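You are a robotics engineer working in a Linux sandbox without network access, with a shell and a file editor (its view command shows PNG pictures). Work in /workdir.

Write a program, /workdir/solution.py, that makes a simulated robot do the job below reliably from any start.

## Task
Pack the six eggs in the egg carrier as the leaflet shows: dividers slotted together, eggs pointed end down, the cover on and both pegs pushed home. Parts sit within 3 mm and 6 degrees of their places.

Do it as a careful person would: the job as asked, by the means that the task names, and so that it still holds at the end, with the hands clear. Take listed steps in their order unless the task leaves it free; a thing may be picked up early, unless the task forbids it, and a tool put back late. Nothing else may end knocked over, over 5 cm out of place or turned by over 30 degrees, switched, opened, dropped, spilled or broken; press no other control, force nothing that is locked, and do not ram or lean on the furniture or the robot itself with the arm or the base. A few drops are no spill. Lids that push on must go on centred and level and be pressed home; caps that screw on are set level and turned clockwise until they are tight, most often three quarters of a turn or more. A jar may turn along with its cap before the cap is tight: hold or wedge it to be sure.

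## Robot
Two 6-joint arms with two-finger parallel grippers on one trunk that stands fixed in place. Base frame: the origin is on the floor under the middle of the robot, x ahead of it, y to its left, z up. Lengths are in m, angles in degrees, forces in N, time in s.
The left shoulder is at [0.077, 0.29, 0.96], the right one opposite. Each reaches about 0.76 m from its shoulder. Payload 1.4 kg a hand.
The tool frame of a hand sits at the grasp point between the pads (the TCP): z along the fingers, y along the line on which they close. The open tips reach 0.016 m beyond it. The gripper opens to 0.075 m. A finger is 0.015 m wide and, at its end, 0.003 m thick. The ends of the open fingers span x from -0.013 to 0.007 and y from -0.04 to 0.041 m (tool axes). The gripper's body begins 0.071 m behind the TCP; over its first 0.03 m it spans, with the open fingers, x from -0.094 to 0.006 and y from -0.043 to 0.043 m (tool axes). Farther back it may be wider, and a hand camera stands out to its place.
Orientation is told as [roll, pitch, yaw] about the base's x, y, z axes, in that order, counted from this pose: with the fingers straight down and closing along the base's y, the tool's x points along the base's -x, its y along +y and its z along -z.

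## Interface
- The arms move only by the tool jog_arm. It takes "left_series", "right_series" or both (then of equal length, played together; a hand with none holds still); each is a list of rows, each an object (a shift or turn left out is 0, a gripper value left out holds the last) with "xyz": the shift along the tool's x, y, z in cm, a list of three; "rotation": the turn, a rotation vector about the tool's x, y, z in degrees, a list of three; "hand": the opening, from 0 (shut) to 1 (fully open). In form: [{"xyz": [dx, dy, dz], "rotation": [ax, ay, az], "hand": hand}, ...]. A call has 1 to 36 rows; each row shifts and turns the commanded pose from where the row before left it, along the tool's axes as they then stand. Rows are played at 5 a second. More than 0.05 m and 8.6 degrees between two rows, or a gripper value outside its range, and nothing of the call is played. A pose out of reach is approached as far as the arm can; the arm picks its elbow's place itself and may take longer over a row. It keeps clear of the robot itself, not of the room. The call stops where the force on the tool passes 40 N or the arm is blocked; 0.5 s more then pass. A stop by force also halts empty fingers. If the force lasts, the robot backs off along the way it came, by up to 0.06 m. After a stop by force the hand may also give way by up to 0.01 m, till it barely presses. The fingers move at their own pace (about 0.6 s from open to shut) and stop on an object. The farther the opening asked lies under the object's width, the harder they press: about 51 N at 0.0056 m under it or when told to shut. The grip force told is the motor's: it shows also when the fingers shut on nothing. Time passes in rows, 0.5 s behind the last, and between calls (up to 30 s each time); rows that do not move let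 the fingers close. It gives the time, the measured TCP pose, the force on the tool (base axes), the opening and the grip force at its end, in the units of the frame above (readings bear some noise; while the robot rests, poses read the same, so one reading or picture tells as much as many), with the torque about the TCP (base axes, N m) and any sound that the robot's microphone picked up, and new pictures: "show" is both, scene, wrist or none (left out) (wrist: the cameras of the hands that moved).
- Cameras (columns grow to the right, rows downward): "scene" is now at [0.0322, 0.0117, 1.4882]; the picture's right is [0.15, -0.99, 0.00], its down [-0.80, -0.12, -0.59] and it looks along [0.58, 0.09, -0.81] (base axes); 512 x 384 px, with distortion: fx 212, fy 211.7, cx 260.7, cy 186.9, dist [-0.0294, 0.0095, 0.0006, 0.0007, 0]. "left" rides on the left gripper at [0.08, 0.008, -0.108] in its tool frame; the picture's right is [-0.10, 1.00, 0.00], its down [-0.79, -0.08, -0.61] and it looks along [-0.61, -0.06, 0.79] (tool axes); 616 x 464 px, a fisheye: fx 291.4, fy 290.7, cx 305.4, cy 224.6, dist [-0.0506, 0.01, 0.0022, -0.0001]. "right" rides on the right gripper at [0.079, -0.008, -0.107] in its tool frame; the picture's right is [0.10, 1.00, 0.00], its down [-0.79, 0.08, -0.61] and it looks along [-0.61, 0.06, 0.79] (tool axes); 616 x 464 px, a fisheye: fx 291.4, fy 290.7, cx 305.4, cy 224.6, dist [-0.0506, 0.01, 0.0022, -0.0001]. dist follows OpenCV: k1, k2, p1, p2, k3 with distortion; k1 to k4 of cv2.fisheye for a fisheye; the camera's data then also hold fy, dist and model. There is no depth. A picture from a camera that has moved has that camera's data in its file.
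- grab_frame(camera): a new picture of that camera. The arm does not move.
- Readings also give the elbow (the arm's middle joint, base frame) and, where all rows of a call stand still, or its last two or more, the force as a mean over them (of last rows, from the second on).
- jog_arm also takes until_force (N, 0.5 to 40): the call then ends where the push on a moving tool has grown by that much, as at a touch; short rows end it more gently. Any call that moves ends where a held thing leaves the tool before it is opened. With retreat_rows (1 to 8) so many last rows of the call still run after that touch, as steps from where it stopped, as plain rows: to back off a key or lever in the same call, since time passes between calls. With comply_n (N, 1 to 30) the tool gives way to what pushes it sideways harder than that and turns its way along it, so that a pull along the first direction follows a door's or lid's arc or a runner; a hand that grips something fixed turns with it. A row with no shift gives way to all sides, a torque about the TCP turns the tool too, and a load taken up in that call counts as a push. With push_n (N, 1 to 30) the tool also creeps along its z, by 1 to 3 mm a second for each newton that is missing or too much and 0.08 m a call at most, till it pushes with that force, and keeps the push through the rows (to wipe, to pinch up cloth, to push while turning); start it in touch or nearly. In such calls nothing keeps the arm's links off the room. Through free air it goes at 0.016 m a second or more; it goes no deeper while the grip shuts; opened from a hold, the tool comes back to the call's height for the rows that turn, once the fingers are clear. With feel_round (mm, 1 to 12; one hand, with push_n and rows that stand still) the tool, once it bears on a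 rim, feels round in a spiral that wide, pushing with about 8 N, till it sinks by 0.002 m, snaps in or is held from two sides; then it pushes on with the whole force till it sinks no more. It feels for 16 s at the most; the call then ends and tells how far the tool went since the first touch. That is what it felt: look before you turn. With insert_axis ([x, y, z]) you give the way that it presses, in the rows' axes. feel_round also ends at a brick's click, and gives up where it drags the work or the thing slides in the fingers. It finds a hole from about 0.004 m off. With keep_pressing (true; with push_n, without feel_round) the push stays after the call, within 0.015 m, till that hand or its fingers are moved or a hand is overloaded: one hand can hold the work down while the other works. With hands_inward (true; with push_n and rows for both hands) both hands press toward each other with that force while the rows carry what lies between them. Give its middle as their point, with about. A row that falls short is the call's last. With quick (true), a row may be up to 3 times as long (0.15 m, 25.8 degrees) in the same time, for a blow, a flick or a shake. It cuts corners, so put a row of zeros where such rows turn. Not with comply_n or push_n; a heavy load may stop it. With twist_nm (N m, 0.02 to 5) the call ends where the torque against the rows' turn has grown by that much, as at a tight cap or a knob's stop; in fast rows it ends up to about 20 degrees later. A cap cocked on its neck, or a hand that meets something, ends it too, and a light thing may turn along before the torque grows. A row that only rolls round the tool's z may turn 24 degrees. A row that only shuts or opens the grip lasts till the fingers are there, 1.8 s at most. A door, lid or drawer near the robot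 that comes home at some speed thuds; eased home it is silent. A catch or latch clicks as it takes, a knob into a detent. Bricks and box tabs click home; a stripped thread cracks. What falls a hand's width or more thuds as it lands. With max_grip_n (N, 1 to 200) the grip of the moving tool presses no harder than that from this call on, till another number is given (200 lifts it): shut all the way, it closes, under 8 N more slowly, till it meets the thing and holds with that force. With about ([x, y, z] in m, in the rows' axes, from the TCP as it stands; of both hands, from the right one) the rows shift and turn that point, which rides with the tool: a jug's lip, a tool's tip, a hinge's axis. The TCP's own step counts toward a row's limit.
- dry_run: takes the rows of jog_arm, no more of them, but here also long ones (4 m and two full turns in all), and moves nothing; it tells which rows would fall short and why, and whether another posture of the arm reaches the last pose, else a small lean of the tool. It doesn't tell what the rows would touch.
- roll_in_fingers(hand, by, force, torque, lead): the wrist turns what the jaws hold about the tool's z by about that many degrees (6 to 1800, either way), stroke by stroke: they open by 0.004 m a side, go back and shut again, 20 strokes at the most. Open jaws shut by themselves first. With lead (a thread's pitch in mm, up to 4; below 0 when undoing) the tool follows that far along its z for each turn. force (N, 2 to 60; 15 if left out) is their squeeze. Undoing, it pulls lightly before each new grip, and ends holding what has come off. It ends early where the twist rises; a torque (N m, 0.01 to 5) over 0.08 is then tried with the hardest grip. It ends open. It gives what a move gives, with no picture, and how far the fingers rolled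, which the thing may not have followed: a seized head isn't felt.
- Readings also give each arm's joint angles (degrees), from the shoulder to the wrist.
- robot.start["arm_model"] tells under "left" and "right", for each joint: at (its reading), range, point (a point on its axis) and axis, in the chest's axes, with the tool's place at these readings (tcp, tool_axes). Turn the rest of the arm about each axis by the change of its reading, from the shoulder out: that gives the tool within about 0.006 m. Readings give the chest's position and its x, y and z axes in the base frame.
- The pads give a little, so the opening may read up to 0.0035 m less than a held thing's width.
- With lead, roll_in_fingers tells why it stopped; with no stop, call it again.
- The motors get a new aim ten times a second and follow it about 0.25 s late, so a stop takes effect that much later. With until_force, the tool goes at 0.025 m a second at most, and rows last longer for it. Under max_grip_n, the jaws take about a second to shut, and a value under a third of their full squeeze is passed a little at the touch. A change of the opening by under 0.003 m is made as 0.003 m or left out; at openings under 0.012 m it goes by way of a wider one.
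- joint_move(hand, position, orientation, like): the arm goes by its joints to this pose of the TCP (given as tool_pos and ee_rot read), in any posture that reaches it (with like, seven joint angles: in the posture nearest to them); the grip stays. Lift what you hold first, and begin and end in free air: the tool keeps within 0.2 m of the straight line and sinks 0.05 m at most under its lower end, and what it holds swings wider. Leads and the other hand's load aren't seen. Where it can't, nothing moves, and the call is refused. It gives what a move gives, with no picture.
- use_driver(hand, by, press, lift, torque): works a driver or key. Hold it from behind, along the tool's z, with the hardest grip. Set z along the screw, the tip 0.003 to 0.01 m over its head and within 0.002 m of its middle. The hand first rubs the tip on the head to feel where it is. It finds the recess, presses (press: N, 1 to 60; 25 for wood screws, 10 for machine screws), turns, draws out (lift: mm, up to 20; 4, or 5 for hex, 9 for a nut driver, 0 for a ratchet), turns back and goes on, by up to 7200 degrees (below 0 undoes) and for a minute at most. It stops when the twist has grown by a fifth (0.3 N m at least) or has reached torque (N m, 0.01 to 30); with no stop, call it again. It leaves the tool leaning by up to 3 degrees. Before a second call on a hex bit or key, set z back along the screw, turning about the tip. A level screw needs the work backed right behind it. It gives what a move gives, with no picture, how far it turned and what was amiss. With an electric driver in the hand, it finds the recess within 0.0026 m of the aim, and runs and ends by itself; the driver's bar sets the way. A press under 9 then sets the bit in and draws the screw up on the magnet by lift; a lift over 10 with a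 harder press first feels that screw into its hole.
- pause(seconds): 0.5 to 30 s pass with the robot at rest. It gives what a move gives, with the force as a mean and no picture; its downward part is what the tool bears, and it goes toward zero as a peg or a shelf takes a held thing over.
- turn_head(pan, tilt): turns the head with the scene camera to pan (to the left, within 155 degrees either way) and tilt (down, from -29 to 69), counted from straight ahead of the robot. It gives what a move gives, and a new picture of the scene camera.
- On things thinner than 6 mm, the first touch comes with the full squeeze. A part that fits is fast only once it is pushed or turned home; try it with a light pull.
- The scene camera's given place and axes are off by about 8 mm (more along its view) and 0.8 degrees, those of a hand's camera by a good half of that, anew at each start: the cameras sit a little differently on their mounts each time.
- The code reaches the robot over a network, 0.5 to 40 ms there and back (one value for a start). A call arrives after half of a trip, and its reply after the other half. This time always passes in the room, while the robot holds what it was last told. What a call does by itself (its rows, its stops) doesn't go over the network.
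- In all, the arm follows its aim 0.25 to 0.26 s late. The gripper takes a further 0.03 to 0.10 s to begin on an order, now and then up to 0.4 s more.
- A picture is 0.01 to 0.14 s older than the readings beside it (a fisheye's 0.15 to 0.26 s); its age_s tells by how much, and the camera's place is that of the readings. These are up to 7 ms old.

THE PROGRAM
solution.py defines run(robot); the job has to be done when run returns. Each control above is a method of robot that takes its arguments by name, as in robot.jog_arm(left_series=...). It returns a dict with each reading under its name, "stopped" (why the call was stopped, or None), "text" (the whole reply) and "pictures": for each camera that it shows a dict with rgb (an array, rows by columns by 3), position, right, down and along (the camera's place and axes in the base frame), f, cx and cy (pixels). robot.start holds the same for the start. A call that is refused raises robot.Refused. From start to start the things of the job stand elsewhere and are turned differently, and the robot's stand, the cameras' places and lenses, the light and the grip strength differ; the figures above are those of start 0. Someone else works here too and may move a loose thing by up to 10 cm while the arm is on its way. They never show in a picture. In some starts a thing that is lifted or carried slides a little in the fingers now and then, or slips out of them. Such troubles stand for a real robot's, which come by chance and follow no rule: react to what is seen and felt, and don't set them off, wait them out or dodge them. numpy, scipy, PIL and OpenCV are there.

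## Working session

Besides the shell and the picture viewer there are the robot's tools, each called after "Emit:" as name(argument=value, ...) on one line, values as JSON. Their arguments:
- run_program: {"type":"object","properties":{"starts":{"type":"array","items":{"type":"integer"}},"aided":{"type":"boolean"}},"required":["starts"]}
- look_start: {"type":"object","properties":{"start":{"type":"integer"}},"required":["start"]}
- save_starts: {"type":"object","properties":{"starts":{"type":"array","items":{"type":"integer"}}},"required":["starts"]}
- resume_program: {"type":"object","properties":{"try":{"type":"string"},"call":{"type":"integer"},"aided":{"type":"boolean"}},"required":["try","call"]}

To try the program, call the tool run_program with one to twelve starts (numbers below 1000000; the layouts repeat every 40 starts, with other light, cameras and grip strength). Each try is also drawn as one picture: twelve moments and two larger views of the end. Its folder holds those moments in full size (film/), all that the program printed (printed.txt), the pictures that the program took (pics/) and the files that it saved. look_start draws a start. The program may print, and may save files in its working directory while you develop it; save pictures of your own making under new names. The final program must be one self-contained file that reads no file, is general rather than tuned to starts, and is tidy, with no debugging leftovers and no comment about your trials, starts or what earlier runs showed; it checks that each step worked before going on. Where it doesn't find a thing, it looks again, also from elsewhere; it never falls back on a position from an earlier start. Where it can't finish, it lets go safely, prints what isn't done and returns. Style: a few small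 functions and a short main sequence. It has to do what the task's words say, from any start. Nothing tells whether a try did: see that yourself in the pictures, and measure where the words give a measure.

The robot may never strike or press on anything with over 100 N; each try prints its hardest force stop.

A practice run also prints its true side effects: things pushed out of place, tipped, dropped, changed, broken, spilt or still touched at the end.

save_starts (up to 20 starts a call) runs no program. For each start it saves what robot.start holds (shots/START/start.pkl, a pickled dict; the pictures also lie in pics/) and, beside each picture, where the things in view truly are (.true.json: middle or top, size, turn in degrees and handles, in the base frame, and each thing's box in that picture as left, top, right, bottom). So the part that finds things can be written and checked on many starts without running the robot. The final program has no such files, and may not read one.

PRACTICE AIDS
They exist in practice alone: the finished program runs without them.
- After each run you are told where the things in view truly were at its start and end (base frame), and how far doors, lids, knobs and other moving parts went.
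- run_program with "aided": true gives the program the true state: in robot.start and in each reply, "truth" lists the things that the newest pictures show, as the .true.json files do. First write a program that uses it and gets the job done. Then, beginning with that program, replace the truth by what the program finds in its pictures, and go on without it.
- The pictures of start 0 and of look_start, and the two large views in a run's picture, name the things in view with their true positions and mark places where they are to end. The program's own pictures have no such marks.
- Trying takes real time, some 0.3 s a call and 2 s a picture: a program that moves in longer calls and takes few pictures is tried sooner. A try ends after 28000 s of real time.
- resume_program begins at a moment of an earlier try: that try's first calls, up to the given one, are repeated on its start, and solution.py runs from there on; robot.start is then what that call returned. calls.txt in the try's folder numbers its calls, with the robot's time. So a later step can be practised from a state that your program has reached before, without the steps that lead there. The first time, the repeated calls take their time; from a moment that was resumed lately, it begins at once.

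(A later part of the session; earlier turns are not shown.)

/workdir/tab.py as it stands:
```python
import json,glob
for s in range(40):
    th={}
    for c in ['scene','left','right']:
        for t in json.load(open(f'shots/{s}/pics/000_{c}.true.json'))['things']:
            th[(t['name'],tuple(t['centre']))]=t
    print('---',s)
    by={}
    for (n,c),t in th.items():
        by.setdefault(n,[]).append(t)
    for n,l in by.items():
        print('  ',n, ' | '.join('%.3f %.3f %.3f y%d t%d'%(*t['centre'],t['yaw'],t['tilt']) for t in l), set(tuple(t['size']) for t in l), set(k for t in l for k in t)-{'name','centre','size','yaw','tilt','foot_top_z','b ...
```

```bash
cd /workdir; python3 tab.py | tail -n +150 | cut -c1-230
```

```text
--- 21
   egg carrier 0.572 0.038 0.791 y-174 t0 {(0.206, 0.14, 0.102)} 
   long divider 0.560 0.340 0.760 y-90 t0 {(0.184, 0.003, 0.024)} 
   short divider 0.610 0.340 0.760 y-90 t0 | 0.660 0.340 0.760 y-90 t0 {(0.122, 0.003, 0.024)} 
   brown egg 0.397 -0.175 0.774 y-90 t0 | 0.653 -0.141 0.768 y-11 t0 | 0.397 -0.250 0.774 y-90 t0 | 0.472 -0.250 0.774 y-90 t0 | 0.405 -0.391 0.768 y-156 t0 | 0.472 -0.325 0.774 y-90 t0 {(0.043, 0.043, 0.056)} 
   carrier cover 0.451 0.295 0.768 y-90 t0 {(0.252, 0.14, 0.056)} 
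   locking peg 0.539 -0.123 0.750 y90 t0 | 0.551 -0.293 0.750 y-147 t0 {(0.05, 0.014, 0.02)} 
--- 22
   egg carrier 0.358 0.151 0.791 y-139 t0 {(0.206, 0.14, 0.102)} 
   long divider 0.410 0.440 0.760 y-90 t0 {(0.184, 0.003, 0.024)} 
   short divider 0.460 0.440 0.760 y-90 t0 | 0.510 0.440 0.760 y-90 t0 {(0.122, 0.003, 0.024)} 
   brown egg 0.247 -0.075 0.774 y-90 t0 | 0.419 -0.053 0.768 y170 t0 | 0.247 -0.150 0.774 y-90 t0 | 0.322 -0.150 0.774 y-90 t0 | 0.247 -0.225 0.774 y-90 t0 | 0.322 -0.225 0.774 y-90 t0 {(0.043, 0.043, 0.056)} 
   carrier cover 0.293 0.431 0.768 y80 t0 {(0.252, 0.14, 0.056)} 
   locking peg 0.505 -0.024 0.750 y-166 t0 | 0.411 -0.219 0.750 y103 t0 {(0.05, 0.014, 0.02)} 
   leaflet 0.708 0.038 0.873 y-84 t0 {(0.42, 0.193, 0.265)} 
--- 23
   egg carrier 0.466 0.030 0.791 y158 t0 {(0.206, 0.14, 0.102)} 
   long divider 0.510 0.340 0.760 y-90 t0 {(0.184, 0.003, 0.024)} 
   short divider 0.560 0.340 0.760 y-90 t0 | 0.610 0.340 0.760 y-90 t0 {(0.122, 0.003, 0.024)} 
   brown egg 0.347 -0.175 0.774 y-90 t0 | 0.422 -0.175 0.774 y-90 t0 | 0.347 -0.250 0.774 y-90 t0 | 0.422 -0.250 0.774 y-90 t0 | 0.487 -0.439 0.768 y16 t0 | 0.422 -0.325 0.774 y-90 t0 {(0.043, 0.043, 0.056)} 
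   carrier cover 0.373 0.322 0.768 y103 t0 {(0.252, 0.14, 0.056)} 
   locking peg 0.537 -0.142 0.750 y133 t0 | 0.511 -0.360 0.750 y-35 t0 {(0.05, 0.014, 0.02)} 
   leaflet 0.740 0.000 0.873 y-99 t0 {(0.42, 0.193, 0.265)} 
--- 24
   egg carrier 0.504 0.083 0.791 y13 t0 {(0.206, 0.14, 0.102)} 
   long divider 0.560 0.390 0.760 y-90 t0 {(0.184, 0.003, 0.024)} 
   short divider 0.610 0.390 0.760 y-90 t0 | 0.660 0.390 0.760 y-90 t0 {(0.122, 0.003, 0.024)} 
   brown egg 0.397 -0.125 0.774 y-90 t0 | 0.472 -0.125 0.774 y-90 t0 | 0.397 -0.200 0.774 y-90 t0 | 0.472 -0.200 0.774 y-90 t0 | 0.397 -0.275 0.774 y-90 t0 | 0.472 -0.275 0.774 y-90 t0 {(0.043, 0.043, 0.056)} 
   carrier cover 0.435 0.419 0.768 y-78 t0 {(0.252, 0.14, 0.056)} 
   locking peg 0.585 -0.110 0.750 y39 t0 | 0.649 -0.244 0.750 y-101 t0 {(0.05, 0.014, 0.02)} 
--- 25
   egg carrier 0.396 0.040 0.791 y5 t0 {(0.206, 0.14, 0.102)} 
   long divider 0.460 0.340 0.760 y-90 t0 {(0.184, 0.003, 0.024)} 
   short divider 0.510 0.340 0.760 y-90 t0 | 0.560 0.340 0.760 y-90 t0 {(0.122, 0.003, 0.024)} 
   brown egg 0.297 -0.175 0.774 y-90 t0 | 0.427 -0.164 0.768 y164 t0 | 0.297 -0.250 0.774 y-90 t0 | 0.372 -0.250 0.774 y-90 t0 | 0.297 -0.325 0.774 y-90 t0 | 0.372 -0.325 0.774 y-90 t0 {(0.043, 0.043, 0.056)} 
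   carrier cover 0.327 0.312 0.768 y-102 t0 {(0.252, 0.14, 0.056)} 
   locking peg 0.488 -0.225 0.750 y-7 t0 | 0.488 -0.409 0.750 y-18 t0 {(0.05, 0.014, 0.02)} 
--- 26
   egg carrier 0.418 0.182 0.791 y-86 t0 {(0.206, 0.14, 0.102)} 
   long divider 0.460 0.440 0.760 y-90 t0 {(0.184, 0.003, 0.024)} 
   short divider 0.510 0.440 0.760 y-90 t0 | 0.560 0.440 0.760 y-90 t0 {(0.122, 0.003, 0.024)} 
   brown egg 0.297 -0.075 0.774 y-90 t0 | 0.372 -0.075 0.774 y-90 t0 | 0.297 -0.150 0.774 y-90 t0 | 0.372 -0.150 0.774 y-90 t0 | 0.297 -0.225 0.774 y-90 t0 | 0.372 -0.225 0.774 y-90 t0 {(0.043, 0.043, 0.056)} 
   carrier cover 0.309 0.505 0.768 y-86 t0 {(0.252, 0.14, 0.056)} 
   locking peg 0.525 0.023 0.750 y-143 t0 | 0.567 -0.223 0.750 y-112 t0 {(0.05, 0.014, 0.02)} 
--- 27
   egg carrier 0.309 0.025 0.791 y-11 t0 {(0.206, 0.14, 0.102)} 
   long divider 0.410 0.340 0.760 y-90 t0 {(0.184, 0.003, 0.024)} 
   short divider 0.460 0.340 0.760 y-90 t0 | 0.510 0.340 0.760 y-90 t0 {(0.122, 0.003, 0.024)} 
   brown egg 0.247 -0.175 0.774 y-90 t0 | 0.322 -0.175 0.774 y-90 t0 | 0.247 -0.250 0.774 y-90 t0 | 0.322 -0.250 0.774 y-90 t0 | 0.247 -0.325 0.774 y-90 t0 | 0.322 -0.325 0.774 y-90 t0 {(0.043, 0.043, 0.056)} 
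   carrier cover 0.288 0.300 0.768 y96 t0 {(0.252, 0.14, 0.056)} 
   locking peg 0.437 -0.170 0.750 y92 t0 | 0.420 -0.322 0.750 y108 t0 {(0.05, 0.014, 0.02)} 
   leaflet 0.617 -0.025 0.873 y-82 t0 {(0.42, 0.193, 0.265)} 
--- 28
   egg carrier 0.424 0.081 0.791 y-13 t0 {(0.206, 0.14, 0.102)} 
   long divider 0.510 0.340 0.760 y-90 t0 {(0.184, 0.003, 0.024)} 
   short divider 0.560 0.340 0.760 y-90 t0 | 0.610 0.340 0.760 y-90 t0 {(0.122, 0.003, 0.024)} 
   brown egg 0.347 -0.175 0.774 y-90 t0 | 0.422 -0.175 0.774 y-90 t0 | 0.347 -0.250 0.774 y-90 t0 | 0.422 -0.250 0.774 y-90 t0 | 0.469 -0.473 0.768 y59 t0 | 0.422 -0.325 0.774 y-90 t0 {(0.043, 0.043, 0.056)} 
   carrier cover 0.385 0.371 0.768 y-92 t0 {(0.252, 0.14, 0.056)} 
   locking peg 0.459 -0.090 0.750 y-81 t0 | 0.494 -0.361 0.750 y77 t0 {(0.05, 0.014, 0.02)} 
--- 29
   egg carrier 0.528 0.159 0.791 y-44 t0 {(0.206, 0.14, 0.102)} 
   long divider 0.560 0.440 0.760 y-90 t0 {(0.184, 0.003, 0.024)} 
   short divider 0.610 0.440 0.760 y-90 t0 | 0.660 0.440 0.760 y-90 t0 {(0.122, 0.003, 0.024)} 
   brown egg 0.397 -0.075 0.774 y-90 t0 | 0.472 -0.075 0.774 y-90 t0 | 0.397 -0.150 0.774 y-90 t0 | 0.472 -0.150 0.774 y-90 t0 | 0.515 -0.319 0.768 y-114 t0 | 0.472 -0.225 0.774 y-90 t0 {(0.043, 0.043, 0.056)} 
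   carrier cover 0.419 0.474 0.768 y-95 t0 {(0.252, 0.14, 0.056)} 
   locking peg 0.549 -0.104 0.750 y115 t0 | 0.681 -0.174 0.750 y-66 t0 {(0.05, 0.014, 0.02)} 
--- 30
   egg carrier 0.481 0.049 0.791 y34 t0 {(0.206, 0.14, 0.102)} 
   long divider 0.510 0.390 0.760 y-90 t0 {(0.184, 0.003, 0.024)} 
   short divider 0.560 0.390 0.760 y-90 t0 | 0.610 0.390 0.760 y-90 t0 {(0.122, 0.003, 0.024)} 
   brown egg 0.347 -0.125 0.774 y-90 t0 | 0.422 -0.125 0.774 y-90 t0 | 0.347 -0.200 0.774 y-90 t0 | 0.422 -0.200 0.774 y-90 t0 | 0.479 -0.424 0.768 y118 t0 | 0.583 -0.365 0.768 y35 t0 {(0.043, 0.043, 0.056)} 
   carrier cover 0.368 0.329 0.768 y-94 t0 {(0.252, 0.14, 0.056)} 
   locking peg 0.625 -0.117 0.750 y131 t0 | 0.509 -0.302 0.750 y98 t0 {(0.05, 0.014, 0.02)} 
--- 31
   egg carrier 0.468 0.196 0.791 y-164 t0 {(0.206, 0.14, 0.102)} 
   long divider 0.460 0.440 0.760 y-90 t0 {(0.184, 0.003, 0.024)} 
   short divider 0.510 0.440 0.760 y-90 t0 | 0.560 0.440 0.760 y-90 t0 {(0.122, 0.003, 0.024)} 
   brown egg 0.297 -0.075 0.774 y-90 t0 | 0.427 -0.039 0.768 y-6 t0 | 0.297 -0.150 0.774 y-90 t0 | 0.372 -0.150 0.774 y-90 t0 | 0.391 -0.345 0.768 y-111 t0 | 0.372 -0.225 0.774 y-90 t0 {(0.043, 0.043, 0.056)} 
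   carrier cover 0.345 0.452 0.768 y-98 t0 {(0.252, 0.14, 0.056)} 
   locking peg 0.582 -0.044 0.750 y-99 t0 | 0.546 -0.251 0.750 y38 t0 {(0.05, 0.014, 0.02)} 
--- 32
   egg carrier 0.404 0.049 0.791 y-137 t0 {(0.206, 0.14, 0.102)} 
   long divider 0.410 0.340 0.760 y-90 t0 {(0.184, 0.003, 0.024)} 
   short divider 0.460 0.340 0.760 y-90 t0 | 0.510 0.340 0.760 y-90 t0 {(0.122, 0.003, 0.024)} 
   brown egg 0.247 -0.175 0.774 y-90 t0 | 0.322 -0.175 0.774 y-90 t0 | 0.247 -0.250 0.774 y-90 t0 | 0.322 -0.250 0.774 y-90 t0 | 0.247 -0.325 0.774 y-90 t0 | 0.322 -0.325 0.774 y-90 t0 {(0.043, 0.043, 0.056)} 
   carrier cover 0.260 0.344 0.768 y-90 t0 {(0.252, 0.14, 0.056)} 
   locking peg 0.512 -0.158 0.750 y32 t0 | 0.447 -0.182 0.750 y-63 t0 {(0.05, 0.014, 0.02)} 
   leaflet 0.697 -0.008 0.873 y-103 t0 {(0.42, 0.193, 0.265)} 
--- 33
   egg carrier 0.455 0.169 0.791 y-38 t0 {(0.206, 0.14, 0.102)} 
   long divider 0.460 0.440 0.760 y-90 t0 {(0.184, 0.003, 0.024)} 
   short divider 0.510 0.440 0.760 y-90 t0 | 0.560 0.440 0.760 y-90 t0 {(0.122, 0.003, 0.024)} 
   brown egg 0.298 -0.075 0.774 y-90 t0 | 0.373 -0.075 0.774 y-90 t0 | 0.298 -0.150 0.774 y-90 t0 | 0.373 -0.150 0.774 y-90 t0 | 0.318 -0.330 0.768 y-4 t0 | 0.429 -0.279 0.768 y28 t0 {(0.043, 0.043, 0.056)} 
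   carrier cover 0.319 0.481 0.768 y-85 t0 {(0.252, 0.14, 0.056)} 
   locking peg 0.505 -0.060 0.750 y147 t0 | 0.506 -0.134 0.750 y-60 t0 {(0.05, 0.014, 0.02)} 
   leaflet 0.730 -0.006 0.873 y-82 t0 {(0.42, 0.193, 0.265)} 
--- 34
   egg carrier 0.446 -0.043 0.791 y-118 t0 {(0.206, 0.14, 0.102)} 
   long divider 0.510 0.290 0.760 y-90 t0 {(0.184, 0.003, 0.024)} 
   short divider 0.560 0.290 0.760 y-90 t0 | 0.610 0.290 0.760 y-90 t0 {(0.122, 0.003, 0.024)} 
   brown egg 0.347 -0.225 0.774 y-90 t0 | 0.422 -0.225 0.774 y-90 t0 | 0.347 -0.300 0.774 y-90 t0 | 0.422 -0.300 0.774 y-90 t0 | 0.456 -0.451 0.768 y71 t0 | 0.474 -0.376 0.768 y-178 t0 {(0.043, 0.043, 0.056)} 
   carrier cover 0.374 0.283 0.768 y-82 t0 {(0.252, 0.14, 0.056)} 
   locking peg 0.603 -0.249 0.750 y-160 t0 | 0.557 -0.398 0.750 y-34 t0 {(0.05, 0.014, 0.02)} 
--- 35
   egg carrier 0.392 0.090 0.791 y159 t0 {(0.206, 0.14, 0.102)} 
   long divider 0.460 0.390 0.760 y-90 t0 {(0.184, 0.003, 0.024)} 
   short divider 0.510 0.390 0.760 y-90 t0 | 0.560 0.390 0.760 y-90 t0 {(0.122, 0.003, 0.024)} 
   brown egg 0.297 -0.125 0.774 y-90 t0 | 0.372 -0.125 0.774 y-90 t0 | 0.297 -0.200 0.774 y-90 t0 | 0.372 -0.200 0.774 y-90 t0 | 0.470 -0.333 0.768 y-14 t0 | 0.495 -0.215 0.768 y180 t0 {(0.043, 0.043, 0.056)} 
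   carrier cover 0.330 0.490 0.768 y-103 t0 {(0.252, 0.14, 0.056)} 
   locking peg 0.542 -0.142 0.750 y175 t0 | 0.568 -0.205 0.750 y13 t0 {(0.05, 0.014, 0.02)} 
--- 36
   egg carrier 0.479 0.021 0.791 y36 t0 {(0.206, 0.14, 0.102)} 
   long divider 0.560 0.340 0.760 y-90 t0 {(0.184, 0.003, 0.024)} 
   short divider 0.610 0.340 0.760 y-90 t0 | 0.660 0.340 0.760 y-90 t0 {(0.122, 0.003, 0.024)} 
   brown egg 0.397 -0.175 0.774 y-90 t0 | 0.472 -0.175 0.774 y-90 t0 | 0.397 -0.250 0.774 y-90 t0 | 0.472 -0.250 0.774 y-90 t0 | 0.397 -0.325 0.774 y-90 t0 | 0.472 -0.325 0.774 y-90 t0 {(0.043, 0.043, 0.056)} 
   carrier cover 0.406 0.319 0.768 y-93 t0 {(0.252, 0.14, 0.056)} 
   locking peg 0.709 -0.185 0.750 y180 t0 | 0.586 -0.180 0.750 y-129 t0 {(0.05, 0.014, 0.02)} 
--- 37
   egg carrier 0.542 0.169 0.791 y7 t0 {(0.206, 0.14, 0.102)} 
   long divider 0.560 0.440 0.760 y-90 t0 {(0.184, 0.003, 0.024)} 
   short divider 0.610 0.440 0.760 y-90 t0 | 0.660 0.440 0.760 y-90 t0 {(0.122, 0.003, 0.024)} 
   brown egg 0.397 -0.075 0.774 y-90 t0 | 0.472 -0.075 0.774 y-90 t0 | 0.397 -0.150 0.774 y-90 t0 | 0.472 -0.150 0.774 y-90 t0 | 0.397 -0.225 0.774 y-90 t0 | 0.472 -0.225 0.774 y-90 t0 {(0.043, 0.043, 0.056)} 
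   carrier cover 0.426 0.483 0.768 y-100 t0 {(0.252, 0.14, 0.056)} 
   locking peg 0.651 0.027 0.750 y-79 t0 | 0.622 -0.169 0.750 y-35 t0 {(0.05, 0.014, 0.02)} 
--- 38
   egg carrier 0.510 0.234 0.791 y-138 t0 {(0.206, 0.14, 0.102)} 
   long divider 0.460 0.490 0.760 y-90 t0 {(0.184, 0.003, 0.024)} 
   short divider 0.510 0.490 0.760 y-90 t0 | 0.560 0.490 0.760 y-90 t0 {(0.122, 0.003, 0.024)} 
   brown egg 0.298 -0.025 0.774 y-90 t0 | 0.489 0.050 0.768 y-159 t0 | 0.298 -0.100 0.774 y-90 t0 | 0.373 -0.100 0.774 y-90 t0 | 0.297 -0.175 0.774 y-90 t0 | 0.372 -0.175 0.774 y-90 t0 {(0.043, 0.043, 0.056)} 
   carrier cover 0.325 0.528 0.768 y-79 t0 {(0.252, 0.14, 0.056)} 
   locking peg 0.599 0.007 0.750 y-72 t0 | 0.478 -0.171 0.750 y16 t0 {(0.05, 0.014, 0.02)} 
--- 39
   egg carrier 0.452 0.174 0.791 y89 t0 {(0.206, 0.14, 0.102)} 
   long divider 0.460 0.440 0.760 y-90 t0 {(0.184, 0.003, 0.024)} 
   short divider 0.510 0.440 0.760 y-90 t0 | 0.560 0.440 0.760 y-90 t0 {(0.122, 0.003, 0.024)} 
   brown egg 0.297 -0.075 0.774 y-90 t0 | 0.372 -0.075 0.774 y-90 t0 | 0.297 -0.150 0.774 y-90 t0 | 0.372 -0.150 0.774 y-90 t0 | 0.284 -0.317 0.768 y-69 t0 | 0.372 -0.225 0.774 y-90 t0 {(0.043, 0.043, 0.056)} 
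   carrier cover 0.338 0.476 0.768 y-100 t0 {(0.252, 0.14, 0.056)} 
   locking peg 0.478 -0.059 0.750 y-142 t0 | 0.631 -0.167 0.750 y-90 t0 {(0.05, 0.014, 0.02)} 
   leaflet 0.698 0.116 0.873 y-77 t0 {(0.42, 0.193, 0.265)} 
```

```bash
cd /workdir; python3 -c "
from PIL import Image
ims=[Image.open(f'shots/{s}/pics/000_scene.png') for s in [0,1,2,3,14,19]]
W=Image.new('RGB',(512*3,384*2))
for i,m in enumerate(ims): W.paste(m,((i%3)*512,(i//3)*384))
W.save('pics/m.png')
im=Image.open('shots/0/pics/000_scene.png').crop((120,60,400,260)).resize((1400,1000),Image.LANCZOS); im.save('pics/c.png')
"
```

```text
(no output)
```

View /workdir/pics/m.png

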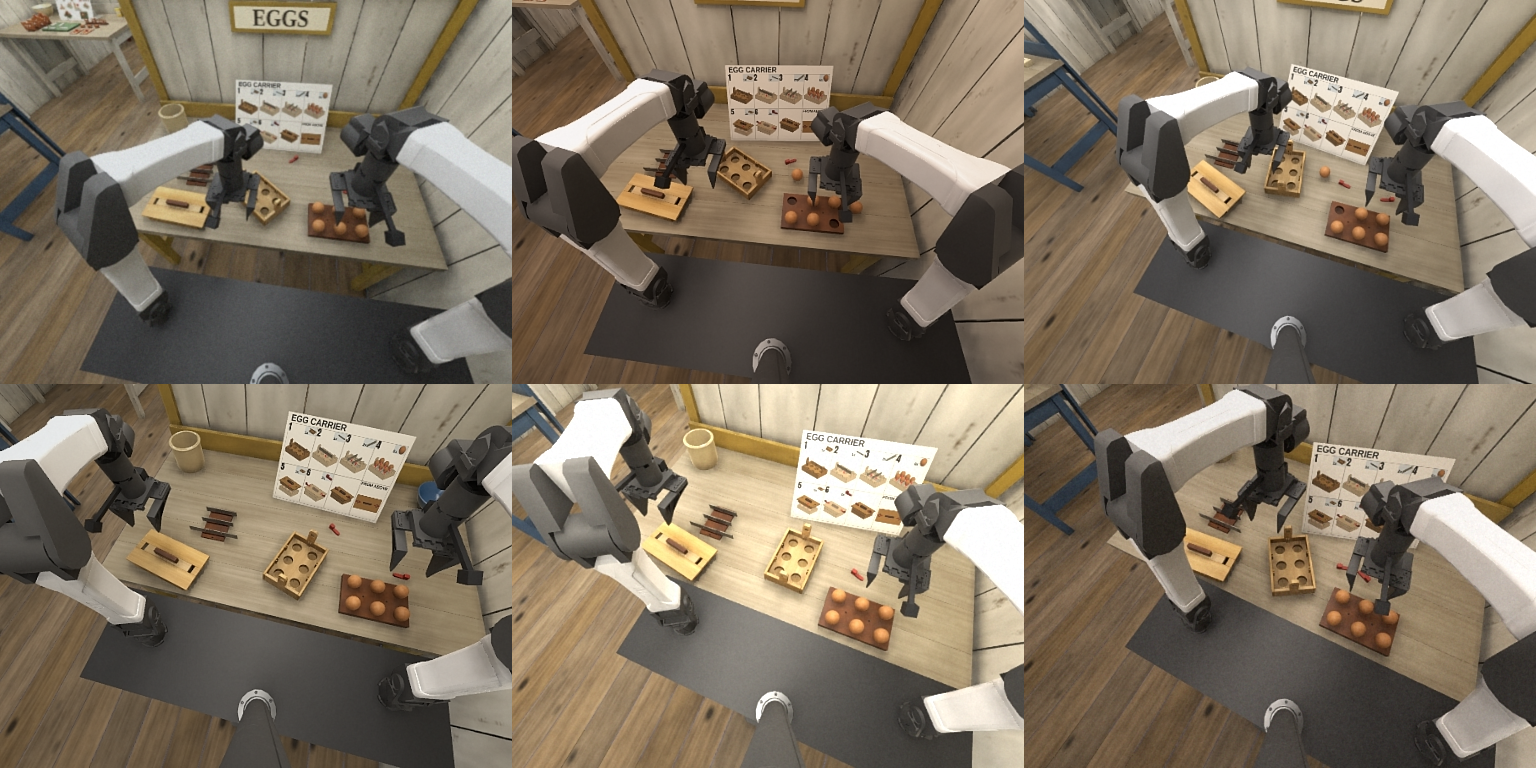

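View /workdir/pics/c.png

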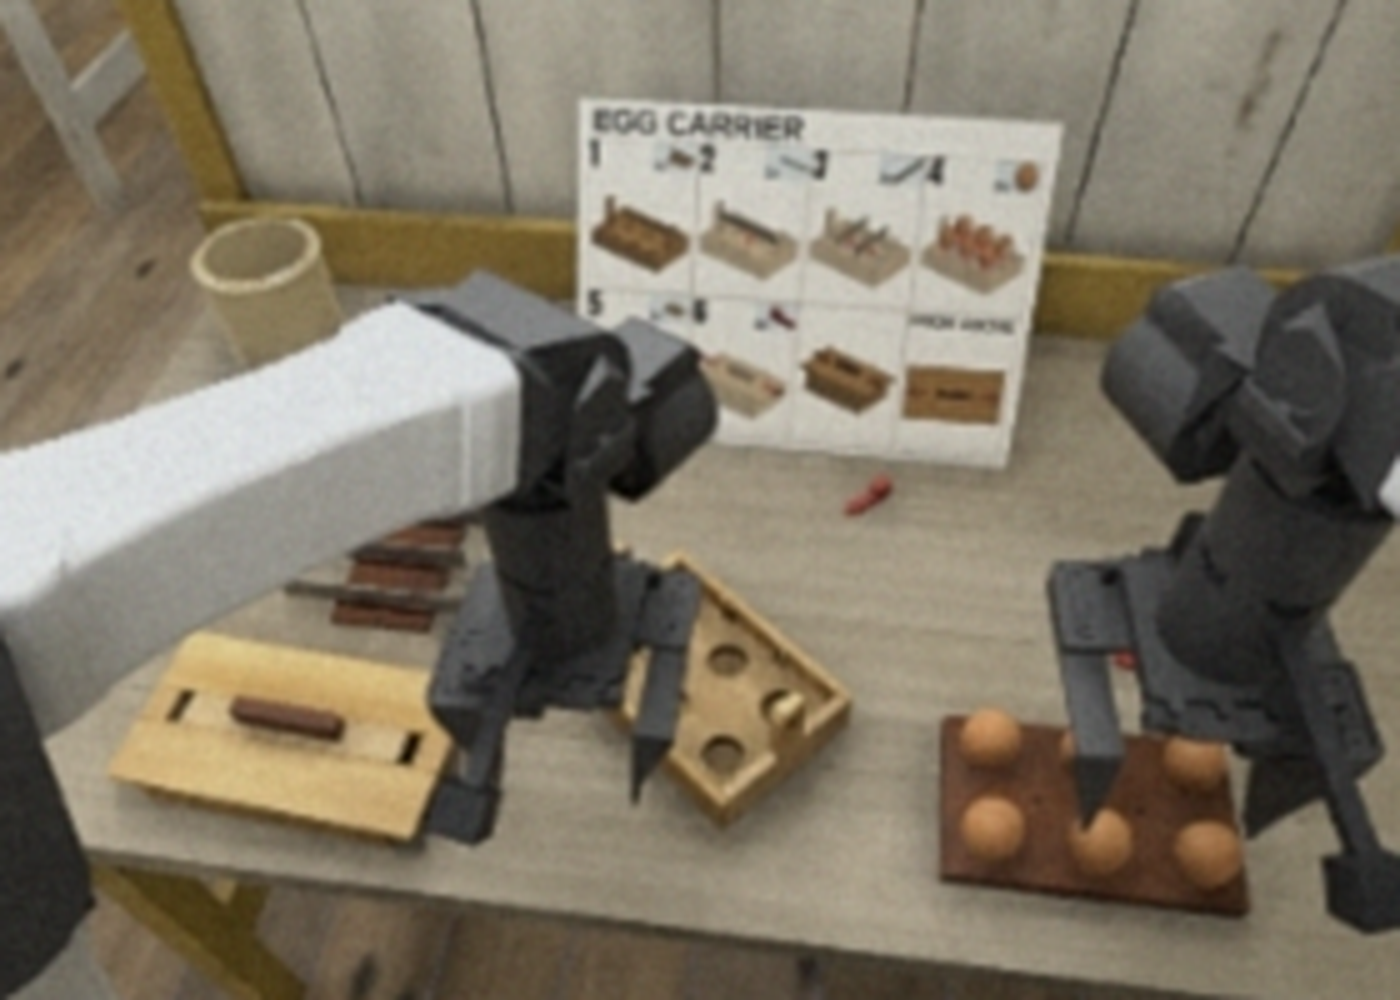

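```bash
mkdir -p /workdir/dev; cd /workdir; cat > dev/kin.py <<'E'
import numpy as np
from scipy.spatial.transform import Rotation as Rot
DOWN=np.diag([-1.,1.,-1.])
def rpy2R(rpy): return Rot.from_euler('xyz',rpy,degrees=True).as_matrix()@DOWN
def R2rpy(R): return Rot.from_matrix(R@DOWN).as_euler('xyz',degrees=True)
def rv(v): return Rot.from_rotvec(v).as_matrix()
class Kin:
    def __init__(s,start,side):
        m=start['arm_model'][side]
        s.idx=[0,1,3,4,5,6]
        s.at=np.array(m['at'])[s.idx]; s.rng=np.array(m['range'])[s.idx]
        c=np.array(start['chest position'])
        s.pt=np.array(m['point'])[s.idx]+c; s.ax=np.array(m['axis'])[s.idx]
        s.ax/=np.linalg.norm(s.ax,axis=1)[:,None]
        s.p0=np.array(m['tcp'])+c; s.R0=Rot.from_matrix(np.array(m['tool_axes']).T).as_matrix()
    def fk(s,q,full=False):
        R=np.eye(3);t=np.zeros(3);P=[];A=[]
        for i in range(6):
            P.append(R@s.pt[i]+t);A.append(R@s.ax[i])
            Ri=rv(s.ax[i]*np.radians(q[i]-s.at[i]))
            t=t+R@(s.pt[i]-Ri@s.pt[i]);R=R@Ri
        p=R@s.p0+t;Rt=R@s.R0
        if full: return p,Rt,np.array(P),np.array(A)
        return p,Rt
    def ik(s,p,R,q0=None,it=60):
        q=np.array(s.at if q0 is None else q0,float)
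        for _ in range(it):
            pc,Rc,P,A=s.fk(q,True)
            e=np.r_[p-pc,0.2*Rot.from_matrix(R@Rc.T).as_rotvec()]
            if np.linalg.norm(e)<1e-5:break
            J=np.r_[np.cross(A,pc-P).T,0.2*A.T]
            d=np.degrees(J.T@np.linalg.solve(J@J.T+1e-4*np.eye(6),e))
            d*=min(1,20/np.abs(d).max())
            q=np.clip(q+d,s.rng[:,0],s.rng[:,1])
        return q,np.linalg.norm(e)
E
python3 - <<'E'
import sys;sys.path.insert(0,'dev')
from kin import *
import pickle
np.set_printoptions(precision=4,suppress=True,linewidth=150)
d=pickle.load(open('shots/0/start.pkl','rb'))
for side in ['left','right']:
    k=Kin(d,side)
    p,R,P,A=k.fk([0,0,90,90,90,0],True)
    print(p,R,P,A,sep='\n')
k=Kin(d,'left')
for z in [0.76,0.80,0.85,0.9,0.95,1.0]:
  out=[]
  for tilt in [0,10,20,30,45,60,75]:
    ok=[]
    for r in np.arange(0.15,0.85,0.005):
        q,e=k.ik(np.array([0.06+r,0.3,z]),rpy2R([0,-tilt,0]),[0,40,70,60,90,0])
        if e<3e-4: ok.append(r)
    out.append('%d: %.3f-%.3f'%(tilt,min(ok),max(ok)) if ok else '-')
  print(z,out)
E
```

```text
[0.281  0.2999 1.0435]
[[-1.      0.     -0.0001]
 [ 0.      1.     -0.    ]
 [ 0.0001 -0.     -1.    ]]
[[0.06   0.2999 0.919 ]
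 [0.08   0.2999 0.9599]
 [0.08   0.2999 1.2239]
 [0.3251 0.2999 1.2839]
 [0.3645 0.2998 1.2099]
 [0.325  0.2999 1.1746]]
[[ 0.      0.     -1.    ]
 [-0.      1.      0.    ]
 [-0.      1.     -0.    ]
 [-0.      1.     -0.    ]
 [ 1.      0.     -0.    ]
 [ 0.0001  0.      1.    ]]
[ 0.281  -0.3001  1.0436]
[[-1.     -0.      0.0001]
 [-0.      1.     -0.    ]
 [-0.0001 -0.     -1.    ]]
[[ 0.06   -0.3001  0.919 ]
 [ 0.08   -0.3001  0.9599]
 [ 0.08   -0.3     1.2239]
 [ 0.325  -0.3     1.2839]
 [ 0.3645 -0.3001  1.2099]
 [ 0.325  -0.3001  1.1746]]
[[ 0.      0.      1.    ]
 [-0.      1.      0.    ]
 [-0.      1.     -0.    ]
 [-0.      1.     -0.    ]
 [-1.     -0.     -0.0001]
 [ 0.0001 -0.     -1.    ]]
0.76 ['0: 0.150-0.490', '10: 0.150-0.530', '20: 0.150-0.575', '30: 0.185-0.615', '45: 0.245-0.675', '60: 0.315-0.720', '75: 0.460-0.745']
0.8 ['0: 0.150-0.485', '10: 0.150-0.525', '20: 0.150-0.570', '30: 0.150-0.610', '45: 0.235-0.670', '60: 0.295-0.720', '75: 0.420-0.750']
0.85 ['0: 0.150-0.470', '10: 0.150-0.515', '20: 0.150-0.560', '30: 0.150-0.600', '45: 0.150-0.665', '60: 0.280-0.720', '75: 0.340-0.755']
0.9 ['0: 0.150-0.450', '10: 0.150-0.500', '20: 0.150-0.540', '30: 0.150-0.585', '45: 0.150-0.655', '60: 0.180-0.710', '75: 0.315-0.755']
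0.95 ['0: 0.150-0.415', '10: 0.150-0.475', '20: 0.150-0.520', '30: 0.150-0.565', '45: 0.150-0.635', '60: 0.155-0.700', '75: 0.215-0.745']
1.0 ['0: 0.150-0.350', '10: 0.150-0.435', '20: 0.150-0.490', '30: 0.150-0.540', '45: 0.150-0.615', '60: 0.150-0.680', '75: 0.190-0.735']
```

```bash
cd /workdir; cat > dev/ex.py <<'E'
import numpy as np, pickle
from kin import *
np.set_printoptions(precision=4,suppress=True,linewidth=170)
class Arm:
    def __init__(s,robot,side):
        s.r=robot;s.side=side;s.last=robot.start
        s.p=np.array(robot.start[side+'_tool_pos']);s.R=rpy2R(robot.start[side+'_ee_rot'])
    def meas(s): return np.array(s.last[s.side+'_tool_pos']),rpy2R(s.last[s.side+'_ee_rot'])
    def rows(s,p,R,hand=None,step=0.04,dstep=8):
        w=Rot.from_matrix(s.R.T@R).as_rotvec()
        n=max(1,int(np.ceil(max(np.linalg.norm(p-s.p)/step,np.degrees(np.linalg.norm(w))/dstep))))
        rows=[];Rc=s.R
        for i in range(n):
            row={'xyz':(100*Rc.T@(p-s.p)/n).tolist(),'rotation':(np.degrees(w)/n).tolist()}
            if hand is not None: row['hand']=hand
            rows.append(row);Rc=Rc@rv(w/n)
        return rows
    def go(s,p,R=None,hand=None,step=0.04,dstep=8,hold=0,**kw):
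        p=np.array(p,float);R=s.R if R is None else R
        rows=s.rows(p,R,hand,step,dstep)+[{}]*hold
        for i in range(0,len(rows),36):
            s.last=s.r.jog_arm(**{s.side+'_series':rows[i:i+36]},**kw)
        s.p,s.R=p,R
        pm,Rm=s.meas()
        print(s.side,'cmd',p,'err mm',1000*(pm-p),'deg',np.degrees(Rot.from_matrix(Rm@R.T).as_rotvec()),'F',s.last[s.side+'_force'],'w',s.last[s.side+'_width'],s.last['stopped'])
        return s.last
def pose(yaw=0,tilt=0,az=0):
    a=np.radians(az)
    return rv(np.radians(tilt)*np.array([np.sin(a),-np.cos(a),0]))@rpy2R([0,0,yaw])
E
cat > solution.py <<'E'
import sys;sys.path.insert(0,'/workdir/dev')
from ex import *
def run(robot):
    L=Arm(robot,'left');R=Arm(robot,'right')
    print(robot.start.keys())
    r=R.go([0.3,-0.3,1.0],pose(0))
    print(r['text'])
    print(r.keys())
    L.go([0.40,0.2,0.97],pose(0,30),show='both')
    L.go([0.55,0.12,0.97],pose(0,70),show='wrist')
    L.go([0.62,0.12,0.92],pose(0,70),show='wrist')
    L.go([0.62,0.03,0.92],pose(0,70),show='wrist')
    L.go([0.40,0.2,0.97],pose(0,30))
    L.go([0.47,0.1,0.90],pose(0,10),show='wrist')
    L.go([0.47,0.1,0.90],pose(-60,10),show='wrist')
    L.go([0.47,0.3,0.90],pose(0,10))
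    L.go([0.52,0.44,0.82],pose(0,20),show='wrist')
    L.go([0.47,0.44,0.80],pose(0,30),show='wrist')
    L.go([0.35,0.5,0.88],pose(0,0),show='wrist')
    R.go([0.5,-0.15,0.83],pose(0,10),show='wrist')
    R.go([0.32,-0.15,0.85],pose(0,0),show='wrist')
    r=robot.grab_frame(camera='right')
    print(r.keys(), r['text'])
E
```

```text
(no output)
```

Emit:
run_program(starts=[14], aided=true)

```text
start 14: the program ran to its end; ended at 23 s after 15 calls; force stops 0; side effects: none; picture: runs/004_start14/film.png
truly, at the start (base frame, m): egg carrier middle [0.404, 0.103, 0.791], turned 177.0 degrees; long divider middle [0.41, 0.44, 0.76], turned -90.0 degrees; short divider middle [0.46, 0.44, 0.76], turned -90.0 degrees; short divider middle [0.51, 0.44, 0.76], turned -90.0 degrees; brown egg middle [0.247, -0.075, 0.774], turned -90.0 degrees; brown egg middle [0.322, -0.075, 0.774], turned -90.0 degrees; brown egg middle [0.247, -0.15, 0.774], turned -90.0 degrees; brown egg middle [0.322, -0.15, 0.774], turned -90.0 degrees; brown egg middle [0.247, -0.225, 0.774], turned -90.0 degrees; brown egg middle [0.322, -0.225, 0.774], turned -90.0 degrees; carrier cover middle [0.289, 0.506, 0.768], turned -101.0 degrees; locking peg middle [0.434, -0.12, 0.75], turned 68.0 degrees; locking peg middle [0.442, -0.296, 0.75], turned -154.0 degrees
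truly, at the end (base frame, m): egg carrier middle [0.404, 0.103, 0.791], turned 177.0 degrees; long divider middle [0.41, 0.44, 0.76], turned -90.0 degrees; short divider middle [0.46, 0.44, 0.76], turned -90.0 degrees; short divider middle [0.51, 0.44, 0.76], turned -90.0 degrees; brown egg middle [0.247, -0.075, 0.774], turned -90.0 degrees; brown egg middle [0.322, -0.075, 0.774], turned -90.0 degrees; brown egg middle [0.247, -0.15, 0.774], turned -90.0 degrees; brown egg middle [0.322, -0.15, 0.774], turned -90.0 degrees; brown egg middle [0.247, -0.225, 0.774], turned -90.0 degrees; brown egg middle [0.322, -0.225, 0.774], turned -90.0 degrees; carrier cover middle [0.289, 0.506, 0.768], turned -101.0 degrees; locking peg middle [0.434, -0.12, 0.75], turned 68.0 degrees; locking peg middle [0.442, -0.296, 0.75], turned -154.0 degrees; leaflet middle [0.718, -0.007, 0.873], turned -80.0 degrees; stoneware crock middle [0.75, 0.66, 0.8], turned -99.0 degrees
, 0.0, 93.4, 81.6, 90.6, -32.3]
left_elbow: [0.0939, 0.3221, 1.2232]
right_tool_pos: [0.2994, -0.3026, 0.9973]
right_ee_rot: [-0.4, 0.4, -0.3]
right_force: [1.1, 0.6, -0.2]
right_ft_torque: [-0.03, 0.0, -0.08]
right_width: 0.075
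right_grip_force: 0.1
right_joint angles: [-0.3, 2.9, 0.0, 97.7, 79.8, 90.4, -0.1]
right_elbow: [0.093, -0.3, 1.224]
right joints allow a turn about the tool's z of: [120.0, -120.0]
chest position: [0.0001, 0.0001, 0.96]
chest axes: [[1.0, 0.0, 0.0], [0.0, 1.0, 0.0], [0.0, 0.0, 1.0]]
head pan, tilt: [21.8, 64.1]
dict_keys(['stopped', 'text', 'time_s', 'left_tool_pos', 'left_ee_rot', 'left_force', 'left_ft_torque', 'left_width', 'left_grip_force', 'left_joint angles', 'left_elbow', 'right_tool_pos', 'right_ee_rot', 'right_force', 'right_ft_torque', 'right_width', 'right_grip_force', 'right_joint angles', 'right_elbow', "right joints allow a turn about the tool's z of", 'chest position', 'chest axes', 'head pan, tilt', 'truth', 'pictures'])
left cmd [0.4  0.2  0.97] err mm [-0.4  1.2 -0.9] deg [ 0.0878  0.3998 -0.2503] F [-3.0, 1.9, -1.9] w 0.075 None
left cmd [0.55 0.12 0.97] err mm [-0.2  0.4  2.5] deg [-0.4123  0.0964 -0.1273] F [-4.5, 2.7, 0.2] w 0.075 None
left cmd [0.62 0.12 0.92] err mm [-0.9  0.1  1.9] deg [-0.2406  0.0985  0.0424] F [-4.9, 2.5, 0.8] w 0.075 None
left cmd [0.62 0.03 0.92] err mm [-0.3  2.3  3.4] deg [-0.2376 -0.2008 -0.2582] F [-4.3, 2.7, -0.4] w 0.075 None
left cmd [0.4  0.2  0.97] err mm [ 1.2  0.7 -0.5] deg [-0.3454 -0.3006 -0.0009] F [5.7, -2.5, 1.0] w 0.075 None
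left cmd [0.47 0.1  0.9 ] err mm [-0.5  4.  -1.4] deg [ 0.1972 -0.3998  0.1354] F [-6.5, 4.2, -2.0] w 0.075 None
left cmd [0.47 0.1  0.9 ] err mm [-1.   1.4 -3.7] deg [0.1412 0.5198 0.3464] F [3.5, -0.7, 0.6] w 0.075 None
left cmd [0.47 0.3  0.9 ] err mm [ 0.8  1.4 -1.7] deg [ 0.1972  0.0997 -0.1654] F [7.5, 0.8, 0.2] w 0.075 None
left cmd [0.52 0.44 0.82] err mm [-2.7 -1.3  3.3] deg [ 0.  -0.   0.2] F [-1.5, -0.3, 1.3] w 0.075 None
left cmd [0.47 0.44 0.8 ] err mm [-0.8 -2.4  0.9] deg [0.0865 0.2001 0.1498] F [5.2, 1.7, -1.1] w 0.075 None
left cmd [0.35 0.5  0.88] err mm [ 1.  -1.4  2. ] deg [ 0.1008 -0.2997  0.3003] F [-3.6, -2.6, -0.6] w 0.075 None
right cmd [ 0.5  -0.15  0.83] err mm [-0.6  1.3  0.4] deg [-0.0003  0.2     0.2   ] F [-2.4, -1.6, 0.1] w 0.075 None
right cmd [ 0.32 -0.15  0.85] err mm [ 3.7 -1.1  0.1] deg [-0.1    -0.0003  0.3   ] F [5.3, 1.3, -0.2] w 0.075 None
dict_keys(['stopped', 'text', 'taken', 'truth', 'pictures']) taken
```

```bash
cd /workdir; ls runs/004_start14 runs/004_start14/*/; cat runs/004_start14/calls.txt | cut -c1-200; cat > dev/mont.py <<'E'
import sys
from PIL import Image, ImageDraw
# mont.py out cols scale rot files...
out=sys.argv[1];cols=int(sys.argv[2]);sc=float(sys.argv[3]);rot=int(sys.argv[4])
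ims=[]
for f in sys.argv[5:]:
    crop=None
    if ':' in f: f,c=f.split(':');crop=tuple(map(int,c.split(',')))
    m=Image.open(f).convert('RGB')
    if crop:m=m.crop(crop)
    m=m.resize((int(m.width*sc),int(m.height*sc)),Image.LANCZOS)
    if rot:m=m.rotate(180)
    ImageDraw.Draw(m).text((3,3),f.split('/')[-1],fill=(255,255,0))
    ims.append(m)
w=max(m.width for m in ims);h=max(m.height for m in ims)
W=Image.new('RGB',(w*cols,h*((len(ims)+cols-1)//cols)))
for i,m in enumerate(ims):W.paste(m,((i%cols)*w,(i//cols)*h))
W.save(out)
E
python3 dev/mont.py pics/m.png 3 0.9 1 runs/004_start14/pics/0{03,04,05,07,08,10,11,12}_left.png runs/004_start14/pics/01[34]_right.png
```

```text
runs/004_start14:
calls.txt
film
film.png
pics
printed.txt
solution.py

runs/004_start14/film/:
00_0s.png
01_0s.png
02_3s.png
03_3s.png
04_10s.png
05_10s.png
06_15s.png
07_15s.png
08_21s.png
09_21s.png
10_23s.png
11_23s.png

runs/004_start14/pics/:
000_left.json
000_left.png
000_right.json
000_right.png
000_scene.json
000_scene.png
002_left.json
002_left.png
002_scene.json
002_scene.png
003_left.json
003_left.png
004_left.json
004_left.png
005_left.json
005_left.png
008_left.json
008_left.png
009_left.json
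009_left.png
012_left.json
012_left.png
013_left.json
013_left.png
014_left.json
014_left.png
015_right.json
015_right.png
017_right.json
017_right.png
018_right.json
018_right.png
1 1.3 s jog_arm
2 3.5 s jog_arm
3 5.2 s jog_arm
4 6.3 s jog_arm
5 7.5 s jog_arm
6 9.6 s jog_arm
7 10.9 s jog_arm
8 13.1 s jog_arm
9 15.2 s jog_arm
10 16.7 s jog_arm
11 17.6 s jog_arm
12 19.0 s jog_arm
13 21.1 s jog_arm
14 22.6 s jog_arm
15 22.6 s grab_frameTraceback (most recent call last):
  File "/workdir/dev/mont.py", line 9, in <module>
    m=Image.open(f).convert('RGB')
      ~~~~~~~~~~^^^
    fp = builtins.open(filename, "rb")
FileNotFoundError: [Errno 2] No such file or directory: 'runs/004_start14/pics/007_left.png'
```

```bash
cd /workdir; P=runs/004_start14/pics; python3 dev/mont.py pics/m.png 3 0.9 1 $P/00[34589]_left.png $P/01[234]_left.png $P/01[57]_right.png
```

```text
(no output)
```

View /workdir/pics/m.png

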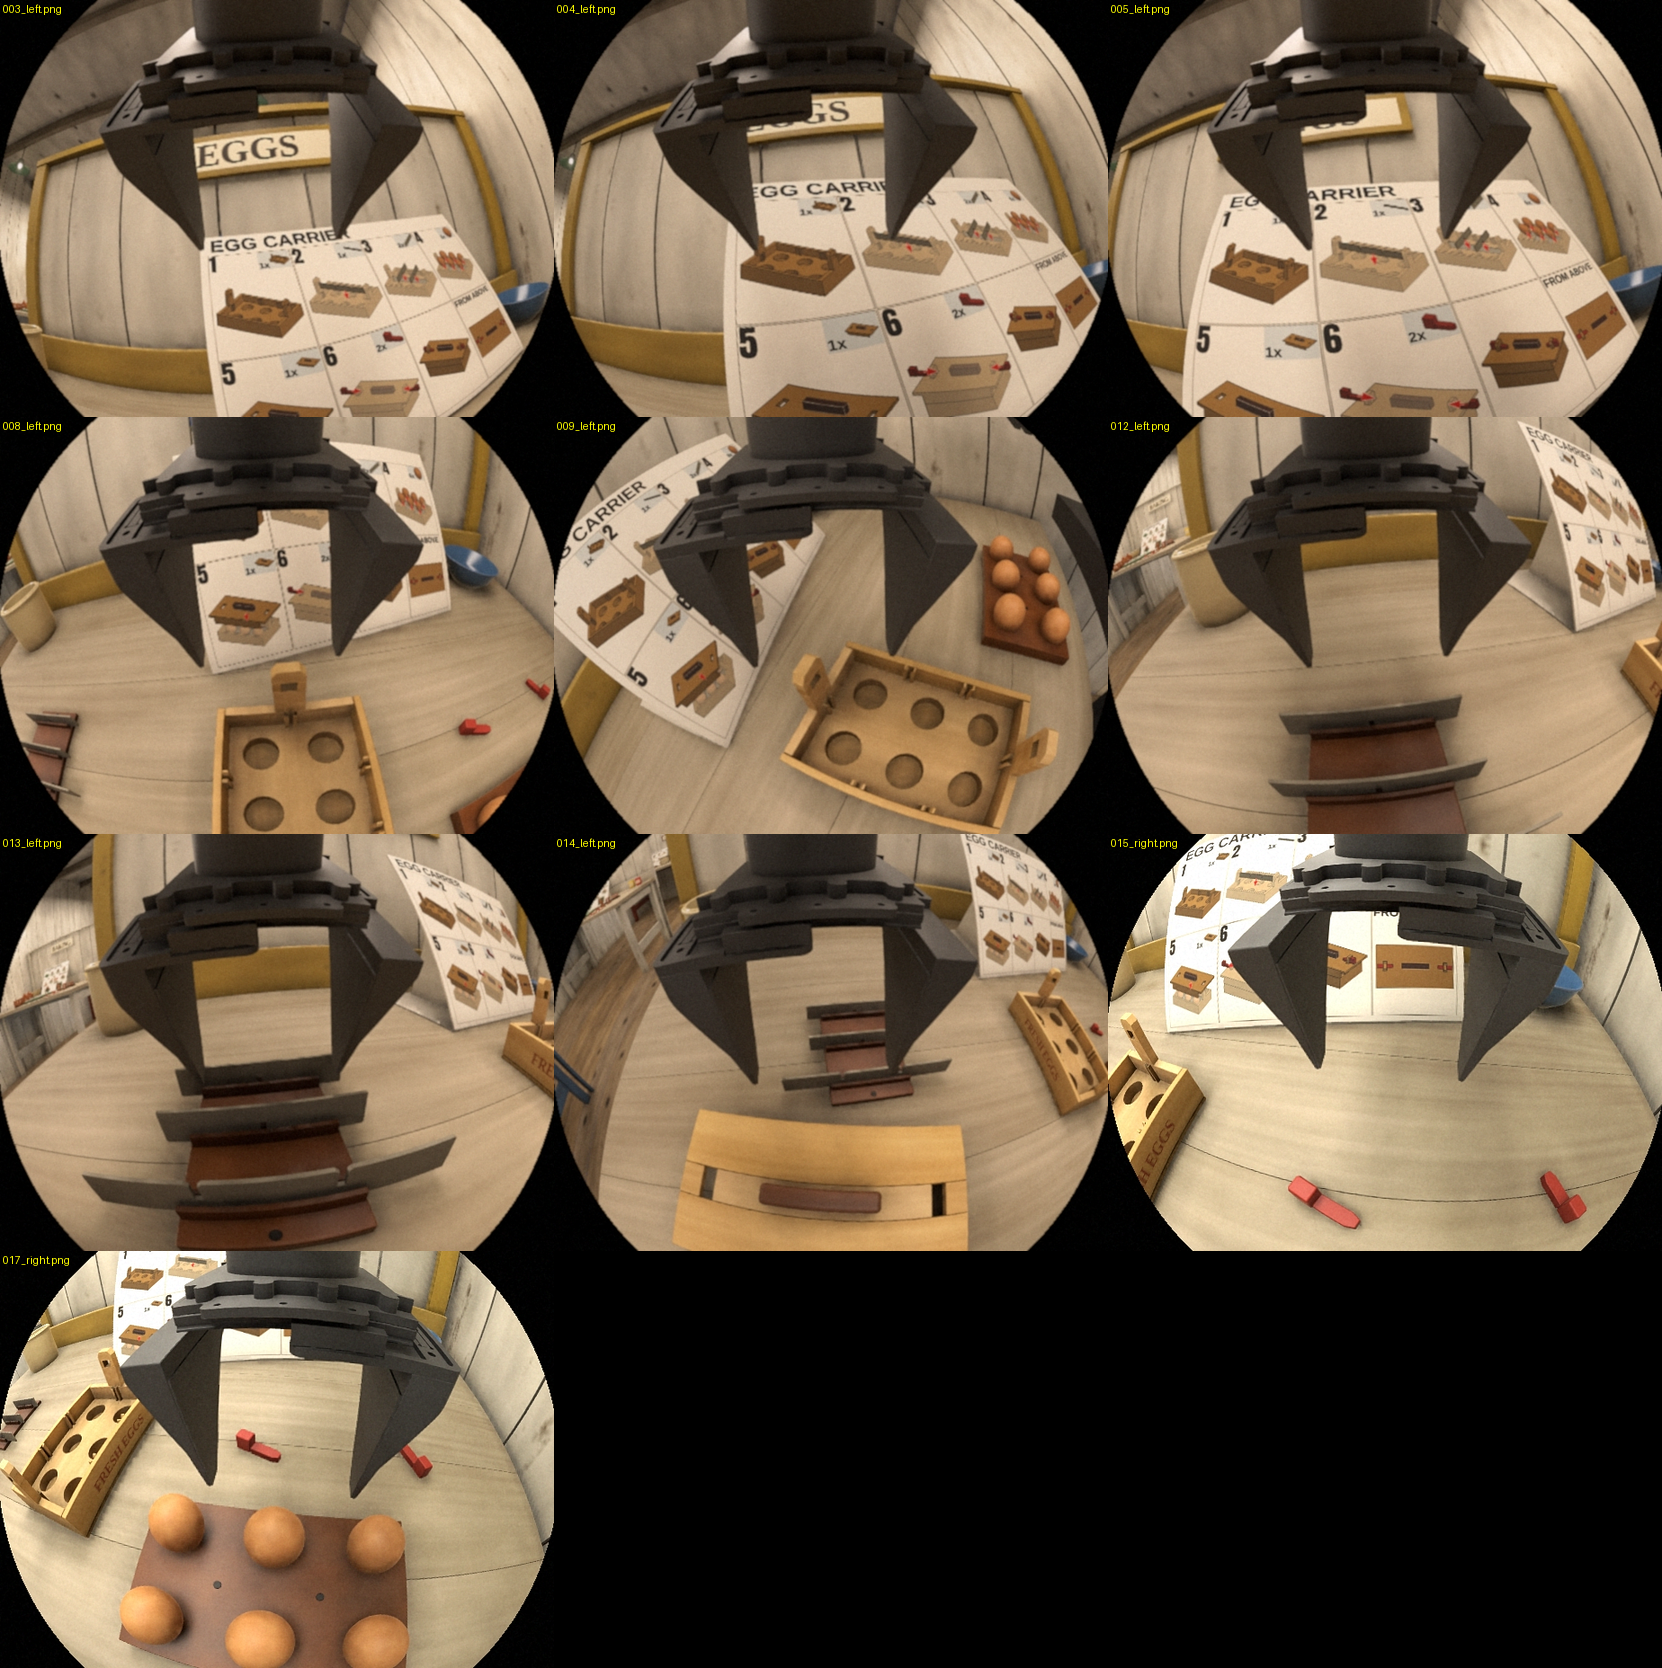

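```bash
cd /workdir; P=runs/004_start14/pics; python3 dev/mont.py pics/m.png 2 2.4 1 $P/005_left.png:0,0,330,270 $P/005_left.png:250,0,580,270 $P/009_left.png:40,0,380,240 $P/015_right.png:200,220,560,440
```

```text
(no output)
```

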